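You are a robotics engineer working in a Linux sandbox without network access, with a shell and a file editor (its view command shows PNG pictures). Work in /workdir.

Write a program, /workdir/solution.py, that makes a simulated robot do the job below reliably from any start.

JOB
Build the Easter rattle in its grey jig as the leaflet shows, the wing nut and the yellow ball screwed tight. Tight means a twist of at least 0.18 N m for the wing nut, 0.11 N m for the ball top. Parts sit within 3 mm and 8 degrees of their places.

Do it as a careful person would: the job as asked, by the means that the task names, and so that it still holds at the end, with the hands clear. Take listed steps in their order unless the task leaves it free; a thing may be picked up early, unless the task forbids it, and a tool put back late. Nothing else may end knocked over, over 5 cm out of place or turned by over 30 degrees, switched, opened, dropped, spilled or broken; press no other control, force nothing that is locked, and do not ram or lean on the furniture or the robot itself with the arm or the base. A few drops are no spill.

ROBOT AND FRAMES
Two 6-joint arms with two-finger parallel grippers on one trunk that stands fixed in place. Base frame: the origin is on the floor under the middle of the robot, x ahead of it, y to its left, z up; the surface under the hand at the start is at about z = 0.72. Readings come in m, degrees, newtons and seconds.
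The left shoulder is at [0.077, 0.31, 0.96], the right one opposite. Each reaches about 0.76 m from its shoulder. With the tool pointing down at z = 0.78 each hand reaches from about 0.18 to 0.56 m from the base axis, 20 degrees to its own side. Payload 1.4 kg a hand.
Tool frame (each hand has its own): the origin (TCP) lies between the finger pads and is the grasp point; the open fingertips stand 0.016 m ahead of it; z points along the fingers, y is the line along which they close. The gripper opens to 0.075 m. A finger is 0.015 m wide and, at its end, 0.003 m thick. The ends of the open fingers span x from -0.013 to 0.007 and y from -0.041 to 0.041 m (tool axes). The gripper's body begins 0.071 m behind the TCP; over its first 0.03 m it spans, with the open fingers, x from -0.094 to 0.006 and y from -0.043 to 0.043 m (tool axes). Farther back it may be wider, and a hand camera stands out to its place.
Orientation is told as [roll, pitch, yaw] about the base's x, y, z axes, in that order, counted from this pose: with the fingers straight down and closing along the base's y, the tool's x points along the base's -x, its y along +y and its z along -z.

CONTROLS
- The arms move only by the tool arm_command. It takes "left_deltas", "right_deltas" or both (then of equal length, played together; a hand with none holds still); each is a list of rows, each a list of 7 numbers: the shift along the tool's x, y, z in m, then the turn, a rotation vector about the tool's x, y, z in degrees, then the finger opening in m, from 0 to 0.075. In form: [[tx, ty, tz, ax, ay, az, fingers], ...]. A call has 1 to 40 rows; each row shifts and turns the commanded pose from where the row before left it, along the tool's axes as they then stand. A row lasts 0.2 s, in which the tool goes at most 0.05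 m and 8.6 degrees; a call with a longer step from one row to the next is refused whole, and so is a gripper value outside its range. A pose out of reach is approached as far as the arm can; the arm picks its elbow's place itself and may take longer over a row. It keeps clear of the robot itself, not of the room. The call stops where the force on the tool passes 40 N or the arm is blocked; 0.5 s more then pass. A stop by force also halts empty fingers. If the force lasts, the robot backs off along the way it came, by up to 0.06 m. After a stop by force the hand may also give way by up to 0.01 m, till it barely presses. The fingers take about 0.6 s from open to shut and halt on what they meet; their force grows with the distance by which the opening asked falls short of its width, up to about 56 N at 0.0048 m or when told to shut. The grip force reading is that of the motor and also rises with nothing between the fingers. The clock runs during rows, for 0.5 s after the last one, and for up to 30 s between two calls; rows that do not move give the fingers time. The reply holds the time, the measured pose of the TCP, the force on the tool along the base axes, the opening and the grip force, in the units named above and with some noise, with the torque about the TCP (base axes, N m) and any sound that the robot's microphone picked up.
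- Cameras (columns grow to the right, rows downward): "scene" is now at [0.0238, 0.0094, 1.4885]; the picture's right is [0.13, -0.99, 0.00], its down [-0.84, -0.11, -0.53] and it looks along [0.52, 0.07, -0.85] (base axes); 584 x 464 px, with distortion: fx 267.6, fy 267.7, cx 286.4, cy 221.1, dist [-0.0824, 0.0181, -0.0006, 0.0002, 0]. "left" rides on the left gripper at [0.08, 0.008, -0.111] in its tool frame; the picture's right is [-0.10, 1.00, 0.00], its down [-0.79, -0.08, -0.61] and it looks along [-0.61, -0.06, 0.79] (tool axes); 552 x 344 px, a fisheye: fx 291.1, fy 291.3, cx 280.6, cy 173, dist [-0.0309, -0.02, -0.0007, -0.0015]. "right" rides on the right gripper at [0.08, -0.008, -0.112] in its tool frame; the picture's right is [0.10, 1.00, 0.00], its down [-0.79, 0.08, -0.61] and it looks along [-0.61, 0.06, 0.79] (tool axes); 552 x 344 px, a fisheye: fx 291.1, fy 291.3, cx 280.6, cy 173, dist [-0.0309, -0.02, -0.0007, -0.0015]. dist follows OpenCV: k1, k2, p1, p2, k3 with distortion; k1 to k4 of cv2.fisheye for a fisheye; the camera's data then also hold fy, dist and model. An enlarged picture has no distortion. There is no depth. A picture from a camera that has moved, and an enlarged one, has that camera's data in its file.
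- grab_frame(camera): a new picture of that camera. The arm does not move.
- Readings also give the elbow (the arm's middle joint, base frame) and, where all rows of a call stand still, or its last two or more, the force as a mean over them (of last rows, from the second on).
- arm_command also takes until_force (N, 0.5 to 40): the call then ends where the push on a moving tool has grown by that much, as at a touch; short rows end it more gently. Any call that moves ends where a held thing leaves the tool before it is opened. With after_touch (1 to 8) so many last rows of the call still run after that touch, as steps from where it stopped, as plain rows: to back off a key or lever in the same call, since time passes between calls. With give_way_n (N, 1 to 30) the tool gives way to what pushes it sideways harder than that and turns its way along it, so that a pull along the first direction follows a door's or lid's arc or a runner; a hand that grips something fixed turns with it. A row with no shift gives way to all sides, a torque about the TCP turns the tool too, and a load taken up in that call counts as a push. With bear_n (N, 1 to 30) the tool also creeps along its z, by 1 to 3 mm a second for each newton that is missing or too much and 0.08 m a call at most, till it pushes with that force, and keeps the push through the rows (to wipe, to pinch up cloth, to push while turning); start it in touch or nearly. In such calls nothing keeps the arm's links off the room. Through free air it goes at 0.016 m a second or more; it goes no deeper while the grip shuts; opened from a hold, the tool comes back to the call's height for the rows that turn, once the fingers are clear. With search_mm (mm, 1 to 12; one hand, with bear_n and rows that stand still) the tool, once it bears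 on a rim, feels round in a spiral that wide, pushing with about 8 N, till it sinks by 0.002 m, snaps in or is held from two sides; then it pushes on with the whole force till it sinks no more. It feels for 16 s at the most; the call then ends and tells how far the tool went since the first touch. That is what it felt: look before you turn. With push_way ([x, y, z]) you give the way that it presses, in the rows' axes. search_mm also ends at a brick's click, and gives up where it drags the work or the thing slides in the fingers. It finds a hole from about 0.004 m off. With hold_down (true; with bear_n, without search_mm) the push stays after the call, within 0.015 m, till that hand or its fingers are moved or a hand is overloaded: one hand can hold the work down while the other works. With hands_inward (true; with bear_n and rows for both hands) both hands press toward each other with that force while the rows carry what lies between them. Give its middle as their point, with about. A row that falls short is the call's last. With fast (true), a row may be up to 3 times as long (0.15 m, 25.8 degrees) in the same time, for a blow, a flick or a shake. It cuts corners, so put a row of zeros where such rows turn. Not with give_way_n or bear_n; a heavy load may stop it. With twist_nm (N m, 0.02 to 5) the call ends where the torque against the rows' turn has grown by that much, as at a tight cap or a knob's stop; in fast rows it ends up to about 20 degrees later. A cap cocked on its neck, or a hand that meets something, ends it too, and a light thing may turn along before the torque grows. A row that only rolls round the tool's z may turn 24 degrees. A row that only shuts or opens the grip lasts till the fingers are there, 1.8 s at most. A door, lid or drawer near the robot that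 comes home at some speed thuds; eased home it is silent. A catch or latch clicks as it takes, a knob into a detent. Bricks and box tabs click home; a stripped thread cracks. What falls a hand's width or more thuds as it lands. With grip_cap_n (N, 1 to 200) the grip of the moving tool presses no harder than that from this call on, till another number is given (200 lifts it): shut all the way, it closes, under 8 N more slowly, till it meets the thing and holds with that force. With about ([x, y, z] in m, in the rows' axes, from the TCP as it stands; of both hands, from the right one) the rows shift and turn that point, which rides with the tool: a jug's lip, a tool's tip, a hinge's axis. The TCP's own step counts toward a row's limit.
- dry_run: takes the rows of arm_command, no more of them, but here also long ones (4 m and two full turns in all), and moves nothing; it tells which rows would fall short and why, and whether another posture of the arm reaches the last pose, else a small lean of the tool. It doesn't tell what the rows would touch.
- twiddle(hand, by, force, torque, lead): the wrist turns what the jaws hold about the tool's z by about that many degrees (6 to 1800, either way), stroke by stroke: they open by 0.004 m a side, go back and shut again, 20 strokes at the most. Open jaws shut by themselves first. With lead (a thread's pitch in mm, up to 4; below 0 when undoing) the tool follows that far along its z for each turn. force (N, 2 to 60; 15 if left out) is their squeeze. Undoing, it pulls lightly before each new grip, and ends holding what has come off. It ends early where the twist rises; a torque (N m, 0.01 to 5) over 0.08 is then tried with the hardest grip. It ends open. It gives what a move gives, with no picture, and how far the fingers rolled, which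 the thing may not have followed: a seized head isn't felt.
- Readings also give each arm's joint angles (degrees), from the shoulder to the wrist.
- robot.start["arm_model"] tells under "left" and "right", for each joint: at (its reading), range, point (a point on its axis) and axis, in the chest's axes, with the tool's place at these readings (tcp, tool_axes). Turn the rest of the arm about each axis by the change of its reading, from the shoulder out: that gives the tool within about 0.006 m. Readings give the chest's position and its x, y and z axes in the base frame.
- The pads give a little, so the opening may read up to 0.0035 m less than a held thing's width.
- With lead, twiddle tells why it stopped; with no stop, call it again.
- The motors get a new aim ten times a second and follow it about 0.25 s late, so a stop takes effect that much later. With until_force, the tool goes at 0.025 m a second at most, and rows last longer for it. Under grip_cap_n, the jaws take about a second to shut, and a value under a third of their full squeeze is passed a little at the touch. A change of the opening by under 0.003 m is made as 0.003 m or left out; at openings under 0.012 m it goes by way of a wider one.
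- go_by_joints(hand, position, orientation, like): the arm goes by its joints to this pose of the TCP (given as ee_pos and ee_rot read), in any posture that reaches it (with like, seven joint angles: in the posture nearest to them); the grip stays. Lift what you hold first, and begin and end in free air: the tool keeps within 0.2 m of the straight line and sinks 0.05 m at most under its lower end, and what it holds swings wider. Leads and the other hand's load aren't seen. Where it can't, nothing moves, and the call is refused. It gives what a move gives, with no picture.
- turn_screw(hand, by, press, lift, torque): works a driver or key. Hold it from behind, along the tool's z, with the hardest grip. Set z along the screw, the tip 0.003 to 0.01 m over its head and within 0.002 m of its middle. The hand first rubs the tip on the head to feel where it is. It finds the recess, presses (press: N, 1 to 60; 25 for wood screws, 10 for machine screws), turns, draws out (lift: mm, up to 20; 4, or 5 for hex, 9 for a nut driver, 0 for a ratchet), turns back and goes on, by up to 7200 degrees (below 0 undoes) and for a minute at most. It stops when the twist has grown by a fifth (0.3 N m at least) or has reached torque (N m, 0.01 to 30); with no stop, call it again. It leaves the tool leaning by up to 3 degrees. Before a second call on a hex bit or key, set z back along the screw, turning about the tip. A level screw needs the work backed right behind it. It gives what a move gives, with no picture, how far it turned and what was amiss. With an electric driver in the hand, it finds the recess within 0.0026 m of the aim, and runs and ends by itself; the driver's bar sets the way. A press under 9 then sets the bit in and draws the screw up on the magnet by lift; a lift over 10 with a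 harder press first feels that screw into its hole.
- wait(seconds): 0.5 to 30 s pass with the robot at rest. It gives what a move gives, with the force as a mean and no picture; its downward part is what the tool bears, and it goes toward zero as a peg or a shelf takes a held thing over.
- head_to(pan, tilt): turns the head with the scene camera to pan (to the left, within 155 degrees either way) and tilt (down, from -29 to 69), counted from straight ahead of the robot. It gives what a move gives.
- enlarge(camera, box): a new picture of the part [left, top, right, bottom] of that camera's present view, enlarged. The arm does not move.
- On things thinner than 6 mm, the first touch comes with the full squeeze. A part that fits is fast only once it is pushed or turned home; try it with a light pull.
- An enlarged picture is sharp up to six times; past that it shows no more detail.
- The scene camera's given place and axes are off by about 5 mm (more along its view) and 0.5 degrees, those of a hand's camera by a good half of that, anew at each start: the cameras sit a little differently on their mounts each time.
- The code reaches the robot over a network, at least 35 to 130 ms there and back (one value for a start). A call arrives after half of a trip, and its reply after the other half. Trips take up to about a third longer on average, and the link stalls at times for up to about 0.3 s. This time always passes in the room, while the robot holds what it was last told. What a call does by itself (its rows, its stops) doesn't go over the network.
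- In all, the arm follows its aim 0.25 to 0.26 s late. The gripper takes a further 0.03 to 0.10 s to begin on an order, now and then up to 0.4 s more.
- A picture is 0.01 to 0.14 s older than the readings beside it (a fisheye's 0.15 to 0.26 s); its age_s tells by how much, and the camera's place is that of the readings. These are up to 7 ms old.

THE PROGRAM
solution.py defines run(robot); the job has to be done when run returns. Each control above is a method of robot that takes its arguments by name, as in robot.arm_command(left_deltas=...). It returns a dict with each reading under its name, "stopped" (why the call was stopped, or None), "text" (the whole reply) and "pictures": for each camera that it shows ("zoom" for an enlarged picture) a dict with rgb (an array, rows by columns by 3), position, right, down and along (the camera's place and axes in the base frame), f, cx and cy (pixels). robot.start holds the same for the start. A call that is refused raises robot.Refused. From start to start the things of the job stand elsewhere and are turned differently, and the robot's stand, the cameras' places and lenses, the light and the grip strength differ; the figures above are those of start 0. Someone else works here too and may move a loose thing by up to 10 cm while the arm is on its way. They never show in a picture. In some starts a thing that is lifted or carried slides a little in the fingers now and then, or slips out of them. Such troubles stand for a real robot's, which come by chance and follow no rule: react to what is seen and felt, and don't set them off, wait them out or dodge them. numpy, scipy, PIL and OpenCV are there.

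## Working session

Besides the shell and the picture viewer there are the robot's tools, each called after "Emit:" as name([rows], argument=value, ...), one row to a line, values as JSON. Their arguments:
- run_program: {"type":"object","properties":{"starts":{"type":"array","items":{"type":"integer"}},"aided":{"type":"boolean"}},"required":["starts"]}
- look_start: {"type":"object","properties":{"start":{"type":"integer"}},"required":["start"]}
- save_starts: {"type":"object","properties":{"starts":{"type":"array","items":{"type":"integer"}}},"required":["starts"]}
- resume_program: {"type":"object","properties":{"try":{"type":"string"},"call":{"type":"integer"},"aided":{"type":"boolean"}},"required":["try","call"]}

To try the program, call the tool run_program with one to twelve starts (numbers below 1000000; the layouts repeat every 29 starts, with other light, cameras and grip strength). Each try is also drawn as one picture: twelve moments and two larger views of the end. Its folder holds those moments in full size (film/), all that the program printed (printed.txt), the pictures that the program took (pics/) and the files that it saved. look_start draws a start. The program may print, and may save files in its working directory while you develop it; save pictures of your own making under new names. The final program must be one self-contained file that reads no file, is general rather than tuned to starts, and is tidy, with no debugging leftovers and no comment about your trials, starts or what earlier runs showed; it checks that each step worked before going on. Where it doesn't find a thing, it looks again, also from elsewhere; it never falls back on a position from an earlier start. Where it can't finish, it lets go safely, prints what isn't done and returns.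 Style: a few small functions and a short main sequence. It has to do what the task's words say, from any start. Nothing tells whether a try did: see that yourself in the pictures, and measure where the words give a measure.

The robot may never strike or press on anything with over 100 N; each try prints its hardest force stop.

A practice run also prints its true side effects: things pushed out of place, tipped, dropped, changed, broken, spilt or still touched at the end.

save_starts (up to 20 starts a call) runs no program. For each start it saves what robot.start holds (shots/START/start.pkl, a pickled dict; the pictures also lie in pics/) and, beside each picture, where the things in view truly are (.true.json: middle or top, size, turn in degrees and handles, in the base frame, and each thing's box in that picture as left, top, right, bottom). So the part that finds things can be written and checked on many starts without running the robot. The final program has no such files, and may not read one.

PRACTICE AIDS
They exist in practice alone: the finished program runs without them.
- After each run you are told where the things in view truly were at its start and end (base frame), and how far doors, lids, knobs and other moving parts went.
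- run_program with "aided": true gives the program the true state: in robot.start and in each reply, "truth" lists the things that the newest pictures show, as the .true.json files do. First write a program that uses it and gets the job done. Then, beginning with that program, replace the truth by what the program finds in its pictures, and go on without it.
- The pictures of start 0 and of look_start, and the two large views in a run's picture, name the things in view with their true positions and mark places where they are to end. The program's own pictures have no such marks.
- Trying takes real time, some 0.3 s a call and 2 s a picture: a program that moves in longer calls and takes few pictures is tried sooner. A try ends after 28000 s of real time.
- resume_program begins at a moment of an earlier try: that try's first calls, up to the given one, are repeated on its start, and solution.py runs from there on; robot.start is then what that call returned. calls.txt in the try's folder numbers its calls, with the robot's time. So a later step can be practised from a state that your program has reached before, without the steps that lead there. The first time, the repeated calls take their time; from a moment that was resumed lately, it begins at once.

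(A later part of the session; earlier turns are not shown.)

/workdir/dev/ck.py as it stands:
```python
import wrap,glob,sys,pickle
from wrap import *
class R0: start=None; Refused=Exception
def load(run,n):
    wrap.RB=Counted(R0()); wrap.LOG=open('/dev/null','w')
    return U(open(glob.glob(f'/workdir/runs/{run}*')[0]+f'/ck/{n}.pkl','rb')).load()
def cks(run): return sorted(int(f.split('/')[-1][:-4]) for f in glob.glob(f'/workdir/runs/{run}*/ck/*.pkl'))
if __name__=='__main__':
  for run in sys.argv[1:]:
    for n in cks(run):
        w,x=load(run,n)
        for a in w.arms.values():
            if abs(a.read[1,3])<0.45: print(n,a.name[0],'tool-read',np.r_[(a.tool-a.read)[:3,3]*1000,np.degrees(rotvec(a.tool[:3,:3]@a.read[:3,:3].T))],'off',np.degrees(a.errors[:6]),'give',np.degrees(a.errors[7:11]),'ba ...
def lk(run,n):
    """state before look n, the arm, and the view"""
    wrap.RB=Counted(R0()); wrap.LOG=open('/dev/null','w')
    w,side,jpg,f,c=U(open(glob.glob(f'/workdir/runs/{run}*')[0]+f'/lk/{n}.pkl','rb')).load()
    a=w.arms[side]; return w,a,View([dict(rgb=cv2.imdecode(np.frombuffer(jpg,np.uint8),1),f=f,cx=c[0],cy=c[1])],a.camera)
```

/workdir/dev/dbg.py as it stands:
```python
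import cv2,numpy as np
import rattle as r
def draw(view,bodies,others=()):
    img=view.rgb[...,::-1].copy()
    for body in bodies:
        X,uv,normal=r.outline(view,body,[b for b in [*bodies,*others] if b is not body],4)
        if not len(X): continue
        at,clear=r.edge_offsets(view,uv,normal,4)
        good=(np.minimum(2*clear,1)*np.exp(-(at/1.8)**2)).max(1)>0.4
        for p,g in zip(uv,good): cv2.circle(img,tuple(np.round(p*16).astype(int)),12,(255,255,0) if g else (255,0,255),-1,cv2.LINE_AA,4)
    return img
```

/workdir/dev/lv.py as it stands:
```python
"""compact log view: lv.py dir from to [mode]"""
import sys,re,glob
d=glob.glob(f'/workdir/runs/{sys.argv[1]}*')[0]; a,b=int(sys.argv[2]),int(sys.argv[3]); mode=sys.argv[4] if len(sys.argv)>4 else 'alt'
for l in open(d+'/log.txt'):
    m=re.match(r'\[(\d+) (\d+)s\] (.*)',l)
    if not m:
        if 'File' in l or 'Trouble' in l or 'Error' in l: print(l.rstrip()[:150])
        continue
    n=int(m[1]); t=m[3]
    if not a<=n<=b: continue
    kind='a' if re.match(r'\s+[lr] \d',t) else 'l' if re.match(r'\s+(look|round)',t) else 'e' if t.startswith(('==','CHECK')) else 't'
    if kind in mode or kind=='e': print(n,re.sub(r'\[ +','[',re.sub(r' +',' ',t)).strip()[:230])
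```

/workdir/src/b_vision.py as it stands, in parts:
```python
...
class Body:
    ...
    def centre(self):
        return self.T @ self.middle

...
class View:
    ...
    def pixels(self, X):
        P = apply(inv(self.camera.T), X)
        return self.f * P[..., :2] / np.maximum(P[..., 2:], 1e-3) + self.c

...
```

Emit:
resume_program(try="021_start7", call=909, aided=true)

```text
start 7: the program ran to its end; ended at 1192 s after 41 calls; force stops 0; side effects: rattle ball is still touched; picture: runs/022_start7/film.png
truly, at the start (base frame, m): rattle handle middle [0.405, -0.107, 0.789], turned -97.0 degrees; plain cheek middle [0.54, 0.39, 0.756], turned 27.0 degrees; cog wheel middle [0.379, -0.002, 0.732], turned 46.0 degrees; slotted end block middle [0.483, 0.271, 0.733], turned 2.0 degrees; wooden reed middle [0.402, -0.202, 0.753], turned -97.0 degrees; painted cheek middle [0.387, 0.42, 0.738], turned -99.0 degrees; wing nut middle [0.338, 0.211, 0.727], turned 41.0 degrees; ball top middle [0.586, -0.09, 0.734], turned 65.0 degrees; rattle parts block middle [0.377, -0.164, 0.735], turned -97.0 degrees; cheek rest middle [0.431, 0.413, 0.727], turned -99.0 degrees
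truly, at the end (base frame, m): rattle handle middle [0.515, 0.12, 0.791], turned -96.0 degrees; plain cheek middle [0.515, 0.042, 0.827], turned -90.0 degrees; cog wheel middle [0.515, 0.12, 0.821], turned -6.0 degrees; slotted end block middle [0.515, -0.028, 0.821], turned -90.0 degrees; wooden reed middle [0.515, 0.039, 0.82], turned -90.0 degrees; painted cheek middle [0.515, 0.042, 0.837], turned -90.0 degrees; wing nut middle [0.515, -0.044, 0.85], turned 78.0 degrees; ball top middle [0.515, 0.12, 0.857], turned 52.0 degrees; rooster body middle [0.437, -0.545, 0.746], turned -90.0 degrees; rattle leaflet middle [0.779, 0.31, 0.853], turned -90.0 degrees; cheek rest middle [0.431, 0.413, 0.727], turned -99.0 degrees; rattle parts block middle [0.377, -0.162, 0.735], turned -97.0 degrees; axle block middle [0.44, -0.69, 0.741], turned -90.0 degrees; cart wheel middle [0.56, -0.47, 0.769], turned -90.0 degrees; candelabrum leaflet middle [0.781, -0.14, 0.853], turned 90.0 degrees; cart wheel middle [0.56, -0.535, 0.769], turned -90.0 degrees
```

```bash
cd /workdir/dev; python lv.py 022 640 2000 t | cut -c1-140
```

```text
911 step 2 -1.1 [0.02, 0.01, 0.13] 0.0288 true [0.515, 0.12, 0.857] 57.0 0 1] -93.0 0 []
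912 step 4 -2.7 [-0.03, 0.03, 0.22] 0.0288 true [0.515, 0.12, 0.857] 56.0 0 1] -93.0 0 []
913 step 6 -4.0 [0.03, 0.09, 0.32] 0.0288 true [0.515, 0.12, 0.857] 54.0 0 1] -94.0 0 []
914 step 8 -5.5 [0.0, -0.09, 0.44] 0.0288 true [0.515, 0.12, 0.857] 54.0 0 1] -94.0 0 []
915 step 10 -7.2 [0.09, 0.05, 0.5] 0.0288 true [0.515, 0.12, 0.857] 54.0 0 1] -94.0 0 []
916 step 12 -9.1 [0.04, 0.01, 0.45] 0.0288 true [0.515, 0.12, 0.857] 54.0 0 1] -94.0 0 []
917 step 14 -11.5 [0.04, 0.09, 0.45] 0.0288 true [0.515, 0.12, 0.857] 54.0 0 1] -94.0 0 []
918 step 16 -13.6 [0.04, 0.01, 0.41] 0.0284 true [0.515, 0.12, 0.857] 54.0 0 1] -94.0 0 []
919 step 18 -15.6 [0.14, 0.05, 0.35] 0.0284 true [0.515, 0.12, 0.857] 54.0 0 1] -94.0 0 []
920 step 20 -17.7 [0.08, 0.01, 0.38] 0.0284 true [0.515, 0.12, 0.857] 54.0 0 1] -94.0 0 []
921 step 22 -19.5 [0.03, 0.08, 0.41] 0.0284 true [0.515, 0.12, 0.857] 54.0 0 1] -94.0 0 []
922 step 24 -21.6 [0.08, 0.05, 0.4] 0.0284 true [0.515, 0.12, 0.857] 54.0 0 1] -94.0 0 []
923 step 26 -23.6 [-0.01, 0.0, 0.4] 0.0284 true [0.515, 0.12, 0.857] 54.0 0 1] -94.0 0 []
924 step 28 -25.6 [0.03, -0.05, 0.37] 0.0284 true [0.515, 0.12, 0.857] 54.0 0 1] -94.0 0 []
925 step 30 -27.9 [0.1, 0.01, 0.35] 0.0284 true [0.515, 0.12, 0.857] 54.0 0 1] -94.0 0 []
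926 step 32 -30.8 [0.02, -0.08, 0.13] 0.0281 true [0.515, 0.12, 0.857] 55.0 0 1] -93.0 0 []
927 step 34 -32.5 [0.05, 0.0, 0.21] 0.0281 true [0.515, 0.12, 0.857] 55.0 0 1] -93.0 0 []
928 step 36 -34.1 [0.06, -0.02, 0.33] 0.0281 true [0.515, 0.12, 0.857] 54.0 0 1] -94.0 0 []
929 step 38 -35.4 [0.08, -0.04, 0.43] 0.0281 true [0.515, 0.12, 0.857] 54.0 0 1] -94.0 0 []
930 step 40 -36.7 [0.13, -0.01, 0.52] 0.0281 true [0.515, 0.12, 0.857] 53.0 0 1] -95.0 0 []
931 step 42 -38.1 [0.13, 0.02, 0.59] 0.0281 true [0.515, 0.12, 0.857] 53.0 0 1] -95.0 0 []
932 step 44 -39.5 [0.08, -0.06, 0.79] 0.0281 true [0.515, 0.12, 0.857] 52.0 0 1] -96.0 0 []
933 step 46 -41.4 [0.06, -0.1, 0.74] 0.0281 true [0.515, 0.12, 0.857] 52.0 0 1] -96.0 0 []
934 step 48 -43.2 [0.11, 0.02, 0.8] 0.0284 true [0.515, 0.12, 0.857] 52.0 0 1] -96.0 0 []
935 step 50 -45.9 [0.17, -0.01, 0.69] 0.0284 true [0.515, 0.12, 0.857] 52.0 0 1] -96.0 0 []
936 step 52 -48.7 [0.12, -0.05, 0.57] 0.0288 true [0.515, 0.12, 0.857] 52.0 0 1] -96.0 0 []
937 step 54 -51.3 [0.04, 0.06, 0.45] 0.0288 true [0.515, 0.12, 0.857] 52.0 0 1] -96.0 0 []
938 step 56 -53.6 [0.1, 0.01, 0.37] 0.0288 true [0.515, 0.12, 0.857] 52.0 0 1] -96.0 0 []
939 step 58 -56.1 [0.03, 0.04, 0.32] 0.0288 true [0.515, 0.12, 0.857] 54.0 0 1] -94.0 0 []
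940 step 60 -58.6 [-0.02, -0.07, 0.25] 0.0284 true [0.515, 0.12, 0.857] 55.0 0 1] -93.0 0 []
941 step 62 -61.2 [0.0, -0.13, 0.1] 0.0284 true [0.515, 0.12, 0.857] 56.0 0 1] -93.0 0 []
942 step 64 -62.8 [-0.04, -0.03, 0.11] 0.0281 true [0.515, 0.12, 0.857] 55.0 0 1] -93.0 0 []
943 step 66 -64.5 [0.0, -0.04, 0.23] 0.0281 true [0.515, 0.12, 0.857] 55.0 0 1] -93.0 0 []
944 step 68 -66.2 [0.0, -0.05, 0.3] 0.0281 true [0.515, 0.12, 0.857] 54.0 0 1] -94.0 0 []
945 step 70 -67.5 [0.0, -0.03, 0.42] 0.0281 true [0.515, 0.12, 0.857] 54.0 0 1] -94.0 0 []
946 step 72 -69.1 [0.03, -0.12, 0.58] 0.0281 true [0.515, 0.12, 0.857] 53.0 0 1] -95.0 0 []
947 step 74 -70.7 [0.07, -0.13, 0.63] 0.0281 true [0.515, 0.12, 0.857] 53.0 0 1] -95.0 0 []
948 step 76 -71.9 [-0.02, -0.1, 0.69] 0.0281 true [0.515, 0.12, 0.857] 52.0 0 1] -96.0 0 []
949 step 78 -73.9 [0.05, -0.05, 0.82] 0.0281 true [0.515, 0.12, 0.857] 52.0 0 1] -96.0 0 []
950 step 80 -75.6 [-0.05, -0.02, 0.75] 0.0281 true [0.515, 0.12, 0.857] 52.0 0 1] -96.0 0 []
```

```bash
cd /workdir/dev; python - <<'EOF'
from ck import *
import dbg
ims=[]
for n in (686,714,752,764):
    w,a,v=lk('021',n); b=w.things['ball']; c=v.pixels(b.centre[:3,3]).astype(int)
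    raw=v.rgb[...,::-1]; ov=cv2.imread(f'/workdir/runs/021_start7/ov/{n:04d}.jpg')
    s=lambda I: cv2.getRectSubPix(I.copy(),(380,380),(float(c[0]),float(c[1])))
    ims.append(np.vstack([s(raw),s(ov)]))
cv2.imwrite('/tmp/a.png',np.hstack(ims))
EOF
```

```text
(no output)
```

View /tmp/a.png

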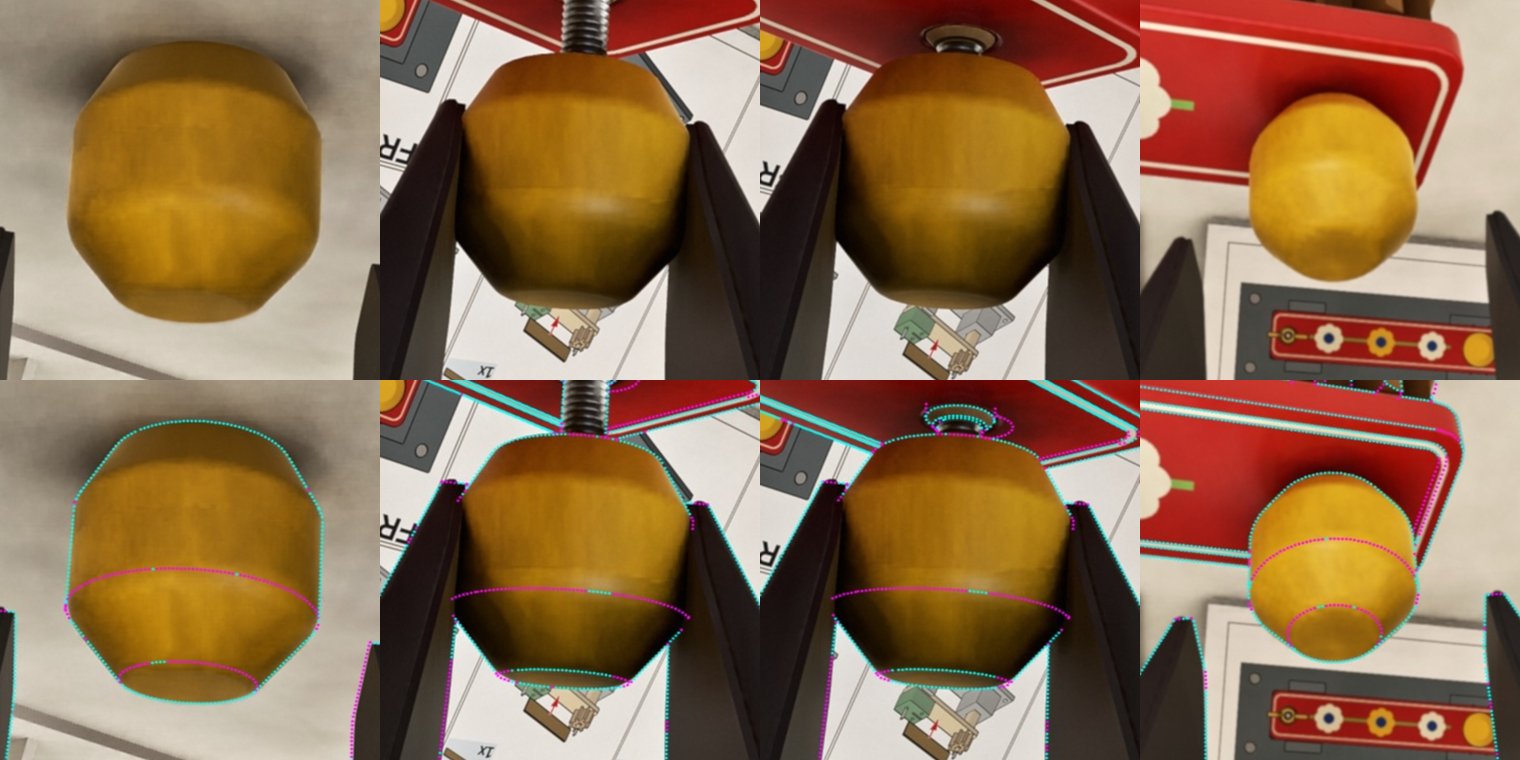

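```bash
cd /workdir/dev; python - <<'EOF'
from ck import *
import dbg
ims=[]
for run,n in (('018',496),('018',503),('018',533),('020',671)):
    w,a,v=lk(run,n); b=w.things['nut']; c=v.pixels(b.centre[:3,3]).astype(int)
    raw=v.rgb[...,::-1]; ov=cv2.imread(glob.glob(f'/workdir/runs/{run}*')[0]+f'/ov/{n:04d}.jpg')
    s=lambda I: cv2.resize(cv2.getRectSubPix(I.copy(),(240,220),(float(c[0]),float(c[1]))),None,fx=1.6,fy=1.6,interpolation=cv2.INTER_CUBIC)
    ims.append(np.vstack([s(raw),s(ov)]))
cv2.imwrite('/tmp/a.png',np.hstack(ims))
EOF
sed -n 1,60p ba.py
```

```text
import inspect
from models import *
def defaults(fn): return {k:float(v.default) for k,v in inspect.signature(fn).parameters.items()}
def bundle(views,B,fns,dims,fixed,frees,blurs,dsig=1.5,use=None):
    """B: name->Body, dims: name->dict, frees: list of Free"""
    keys=[(n,k) for n in dims for k in dims[n] if k not in fixed.get(n,())]
    d0={n:dict(d) for n,d in dims.items()}
    nf=6*len(frees); N=nf+len(keys)
    weight=np.r_[np.concatenate([f.weight for f in frees]),np.full(len(keys),1/dsig**2)]
    for blur in blurs:
        dE={}
        for n in dims:
            B[n].shape=fns[n](**dims[n])
        for n,k in keys: dE[n,k]=(fns[n](**{**dims[n],k:dims[n][k]+0.01}).edges[:,:2]-B[n].shape.edges[:,:2])/0.01
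        rows=[]
        for vi,v in enumerate(views):
            for n,b in B.items():
                if use and not use(vi,n): continue
                if ap(inv(v.camera.T),ap(b.T,b.shape.middle))[2]<0.03: continue
                X,uv,nr,ei,part=outline(v,b,list(B.values()),index=True)
                if len(X)<5: continue
                g=pixel_jacobian(v,X,nr); J=np.zeros((len(X),N),np.float32)
                for j,f in enumerate(frees):
                    s=(b in f.bodies)-(v.camera in f.bodies)
                    if s: J[:,6*j:6*j+6]=s*np.c_[g,np.cross(X-f.pivot,g)]
                gl=g@b.T[:3,:3]
                for j,key in enumerate(keys):
                    if key[0]==n: J[:,nf+j]=((dE[key][ei,0]*(1-part)+dE[key][ei,1]*part)*gl).sum(1)
                rows.append((J,*edge_offsets(v,uv,nr,int(2.5*blur)+2)))
        J,at,clear=(np.concatenate(x) for x in zip(*rows)); J=J.astype(float)
        moved=np.r_[np.concatenate([f.moved for f in frees]),[dims[n][k]-d0[n][k] for n,k in keys]]; d=np.zeros(N)
        for _ in range(4):
            p=clear*np.exp(-0.5*((at-(J@d)[:,None])/blur)**2); p/=(p.sum(1,keepdims=True)+0.15)*2*blur**2
            H=J.T@(J*p.sum(1)[:,None])+np.diag(weight); d=np.linalg.solve(H,J.T@(p*at).sum(1)-weight*moved)
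        for f,step in zip(frees,d[:nf].reshape(-1,6)):
            for b in f.bodies: b.T=nudge(b.T,step,f.pivot)
            f.pivot,f.moved=f.pivot+step[:3],f.moved+step
        for (n,k),s in zip(keys,d[nf:]): dims[n][k]+=s
    for n in dims: B[n].shape=fns[n](**dims[n])
    sd=np.sqrt(np.diag(inv(H)))[nf:]
    for n in dims: print(n,', '.join(f'{k}={dims[n][k]:.2f}'+(f'({sd[keys.index((n,k))]:.1f})' if (n,k) in keys and sd[keys.index((n,k))]>0.15 else '') for k in dims[n]))
```

View /tmp/a.png

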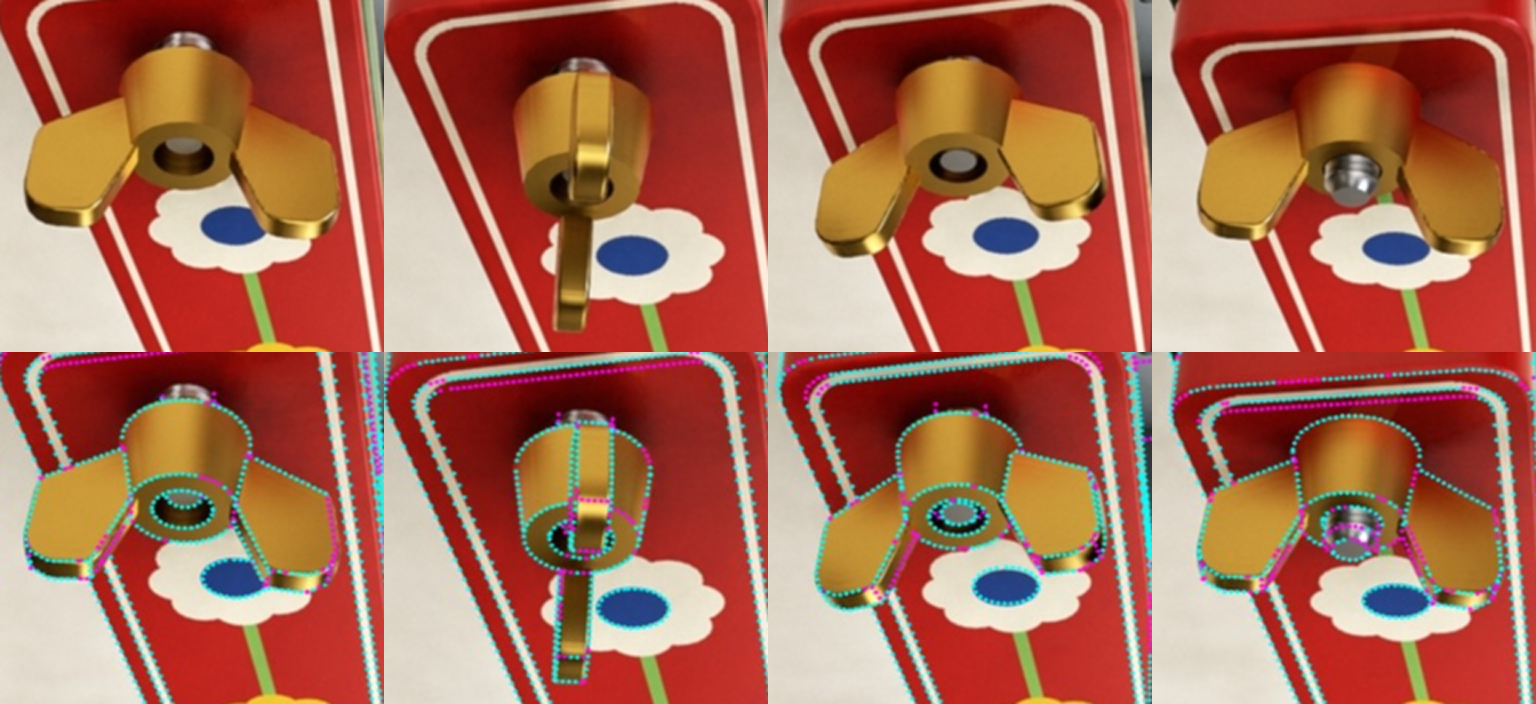

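```bash
cd /workdir; wc -l src/*.py; cat dev/wrap.py dev/build.py dev/ed.py
```

```text
  277 src/a_geometry.py
  323 src/b_vision.py
  153 src/c_plan.py
  187 src/d_arm.py
  437 src/e_task.py
 1377 total
"""dev wrapper: logging, overlays, checkpoints"""
import pickle,time,os,sys,traceback
import numpy as np,cv2
import rattle as r, dbg
from rattle import *
np.set_printoptions(precision=1,suppress=True,linewidth=220)
LOG=None
class Counted:
    def __init__(s,robot,n=0): s._r=robot; s.n=n; s.start=robot.start; s.Refused=robot.Refused; s.truth={}; s.t=0
    def __getattr__(s,k):
        f=getattr(s._r,k)
        def g(**a):
            s.n+=1; x=f(**a); s.t=x.get('time_s',s.t)
            for t in (x.get('truth') or []): s.truth[t['name']]=t
            s.last=x; return x
        return g
RB=None
def log(*a):
    global LOG
    if LOG is None: LOG=open('log.txt','a',buffering=1)
    print(f'[{RB.n} {RB.t:.0f}s]',*a,file=LOG)
def md(d): return np.r_[d[:3]*1000,np.degrees(d[3:])]
def trace(tag,*a): log(tag,*[md(x) if isinstance(x,np.ndarray) and x.shape==(6,) else round(x*1000,1) if isinstance(x,float) else x for x in a])
r.trace=trace
TN=dict(nut='wing nut',ball='ball top',handle='rattle handle',plain='plain cheek',cog='cog wheel',block='slotted end block',reed='wooden reed',painted='painted cheek')
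def TRUTH(n):
    t=RB.truth.get(TN[n]); return f"true {t['centre']} {t['yaw']} {t['tilt']}" if t else ''
r.TRUTH=TRUTH
SC=[];DATA=[]
import atexit
def dump(): pickle.dump(DATA,open('data.pkl','wb'))
def NOTE(body,fits,best):
    s,d,_=fits[best]
    if s: SC.append(f"{body.name}{'' if s>=.3 else '!'}{'*' if best else ''} {s:.2f}{f'({fits[0][0]:.2f})' if best else ''} {norm(d[:3])*1000:.1f}/{np.degrees(norm(d[3:])):.1f}")
r.NOTE=NOTE
_view=Arm.view
def view(self,points):
    v=_view(self,points); r._view=v
    os.makedirs('lk',exist_ok=True)
    with open(f'lk/{RB.n}.pkl','wb') as f: P(f).dump((W,self.side,cv2.imencode('.jpg',v.rgb,[1,96])[1].tobytes(),v.f,v.c))
    return v
Arm.view=view
_look=Workshop.look
def look(self,arm,points,names,*a,**k):
    SC.clear(); x=_look(self,arm,points,names,*a,**k); v=r._view
    os.makedirs('ov',exist_ok=True)
    cv2.imwrite(f'ov/{RB.n:04d}.jpg',dbg.draw(v,[*self.things.values(),arm.jaws]),[1,90])
    log('  look',f'f{v.f:.0f}','; '.join(SC)); return x
Workshop.look=look
_send=Arm.send
def send(self,aims,*a,**k):
    x=_send(self,aims,*a,**k); n=self.name; R=self.reply
    lead=np.r_[(self.aim-self.read)[:3,3]*1000,np.degrees(rotvec(self.aim[:3,:3]@self.read[:3,:3].T))]
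    log('  ',n[0],len(aims),'at',self.tool[:3,3]*1000,'lead',lead,'F',np.array(R[n+'_ft_force']),'M',np.array(R[n+'_wrist_torque'])*100,f"w{self.width*1000:.1f} g{R[n+'_grip_force']:.0f}",x or '',{k:v for k,v in k.items() if k!='rest'} or '',R.get('sound') or '')
    DATA.append((RB.n,self.side,self.aim,self.read,R[n+'_ft_force'],R[n+'_wrist_torque'],bool(self.held)))
    return x
Arm.send=send
for nm in ('plan','pick','set_down','thread_on','screw','recover'):
    def mk(nm,f):
        def g(self,*a,**k):
            log('==',nm,*[x if isinstance(x,(str,int,np.integer)) else getattr(x,'name','') for x in a]); return f(self,*a,**k)
        return g
    if hasattr(Workshop,nm): setattr(Workshop,nm,mk(nm,getattr(Workshop,nm)))
_lr=Workshop.look_round
def look_round(self,arm,*a):
    SC.clear(); x=_lr(self,arm,*a); v=r._view; os.makedirs('ov',exist_ok=True)
    cv2.imwrite(f'ov/{RB.n:04d}.jpg',dbg.draw(v,[*self.things.values(),arm.jaws]),[1,90])
    log('  round','; '.join(SC)); return x
Workshop.look_round=look_round
class P(pickle.Pickler):
    def persistent_id(s,o):
        if o is RB: return 'robot'
        if isinstance(o,np.ndarray) and o.dtype==np.uint8 and o.ndim==3: return o.shape
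        if isinstance(o,Shape):
            for k,v in SHAPES.items():
                if v is o: return k
class U(pickle.Unpickler):
    def persistent_load(s,k): return RB if k=='robot' else np.zeros(k,np.uint8) if isinstance(k,tuple) else SHAPES[k]
def save(w,tag='',**extra):
    os.makedirs('ck',exist_ok=True)
    with open(f'ck/{RB.n}.pkl','wb') as f: P(f).dump((w,extra))
    log('CHECKPOINT',RB.n,tag)
def begin(robot,ck=None):
    global RB,W
    RB=Counted(robot,ck[1] if ck else 0)
    W,x=U(open(f'/workdir/runs/{ck[0]}/ck/{ck[1]}.pkl','rb')).load() if ck else (Workshop(RB),{})
    return W,x
r.SAVE=save

_sv=Workshop.survey
def survey(self):
    log('== survey'); SC.clear(); v=_sv(self); os.makedirs('ov',exist_ok=True)
    cv2.imwrite(f'ov/{RB.n:04d}.jpg',dbg.draw(v,list(self.things.values())),[1,90])
    log('  look head','; '.join(SC),'missing',set(SHAPES)-set(self.things)); return v
Workshop.survey=survey
def main(robot,ck=None,until=8,most=8,hook=None):
    w,x=begin(robot,ck); mishaps=0; bad=False; t0=time.time()
    try:
        if hook: hook(w,x)
        for _ in range(60):
            if len(w.done)>=until or mishaps>most: break
            try:
                if bad: bad=False; w.recover()
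                n=len(w.done); w.step()
                save(w,'done '+w.done[-1] if len(w.done)>n else 'step')
            except Trouble as t:
                log('== TROUBLE',t); print('trouble',RB.n,t); mishaps+=1; bad=True; save(w,'trouble')
        w.park()
    except Exception: log(traceback.format_exc()); print(traceback.format_exc()[-300:])
    print('done',len(w.done),f'real {time.time()-t0:.0f}s cpu {time.process_time():.0f}s'); dump()
import glob
open('/workdir/dev/rattle.py','w').write(''.join(open(f).read() for f in sorted(glob.glob('/workdir/src/[a-z]_*.py'))))
def sub(f,a,b):
    f='/workdir/src/'+[x for x in ('a_geometry','b_vision','c_plan','d_arm','e_task') if x[0]==f][0]+'.py' if len(f)==1 else f
    s=open(f).read(); assert s.count(a)==1,(f,s.count(a),a); open(f,'w').write(s.replace(a,b))
```

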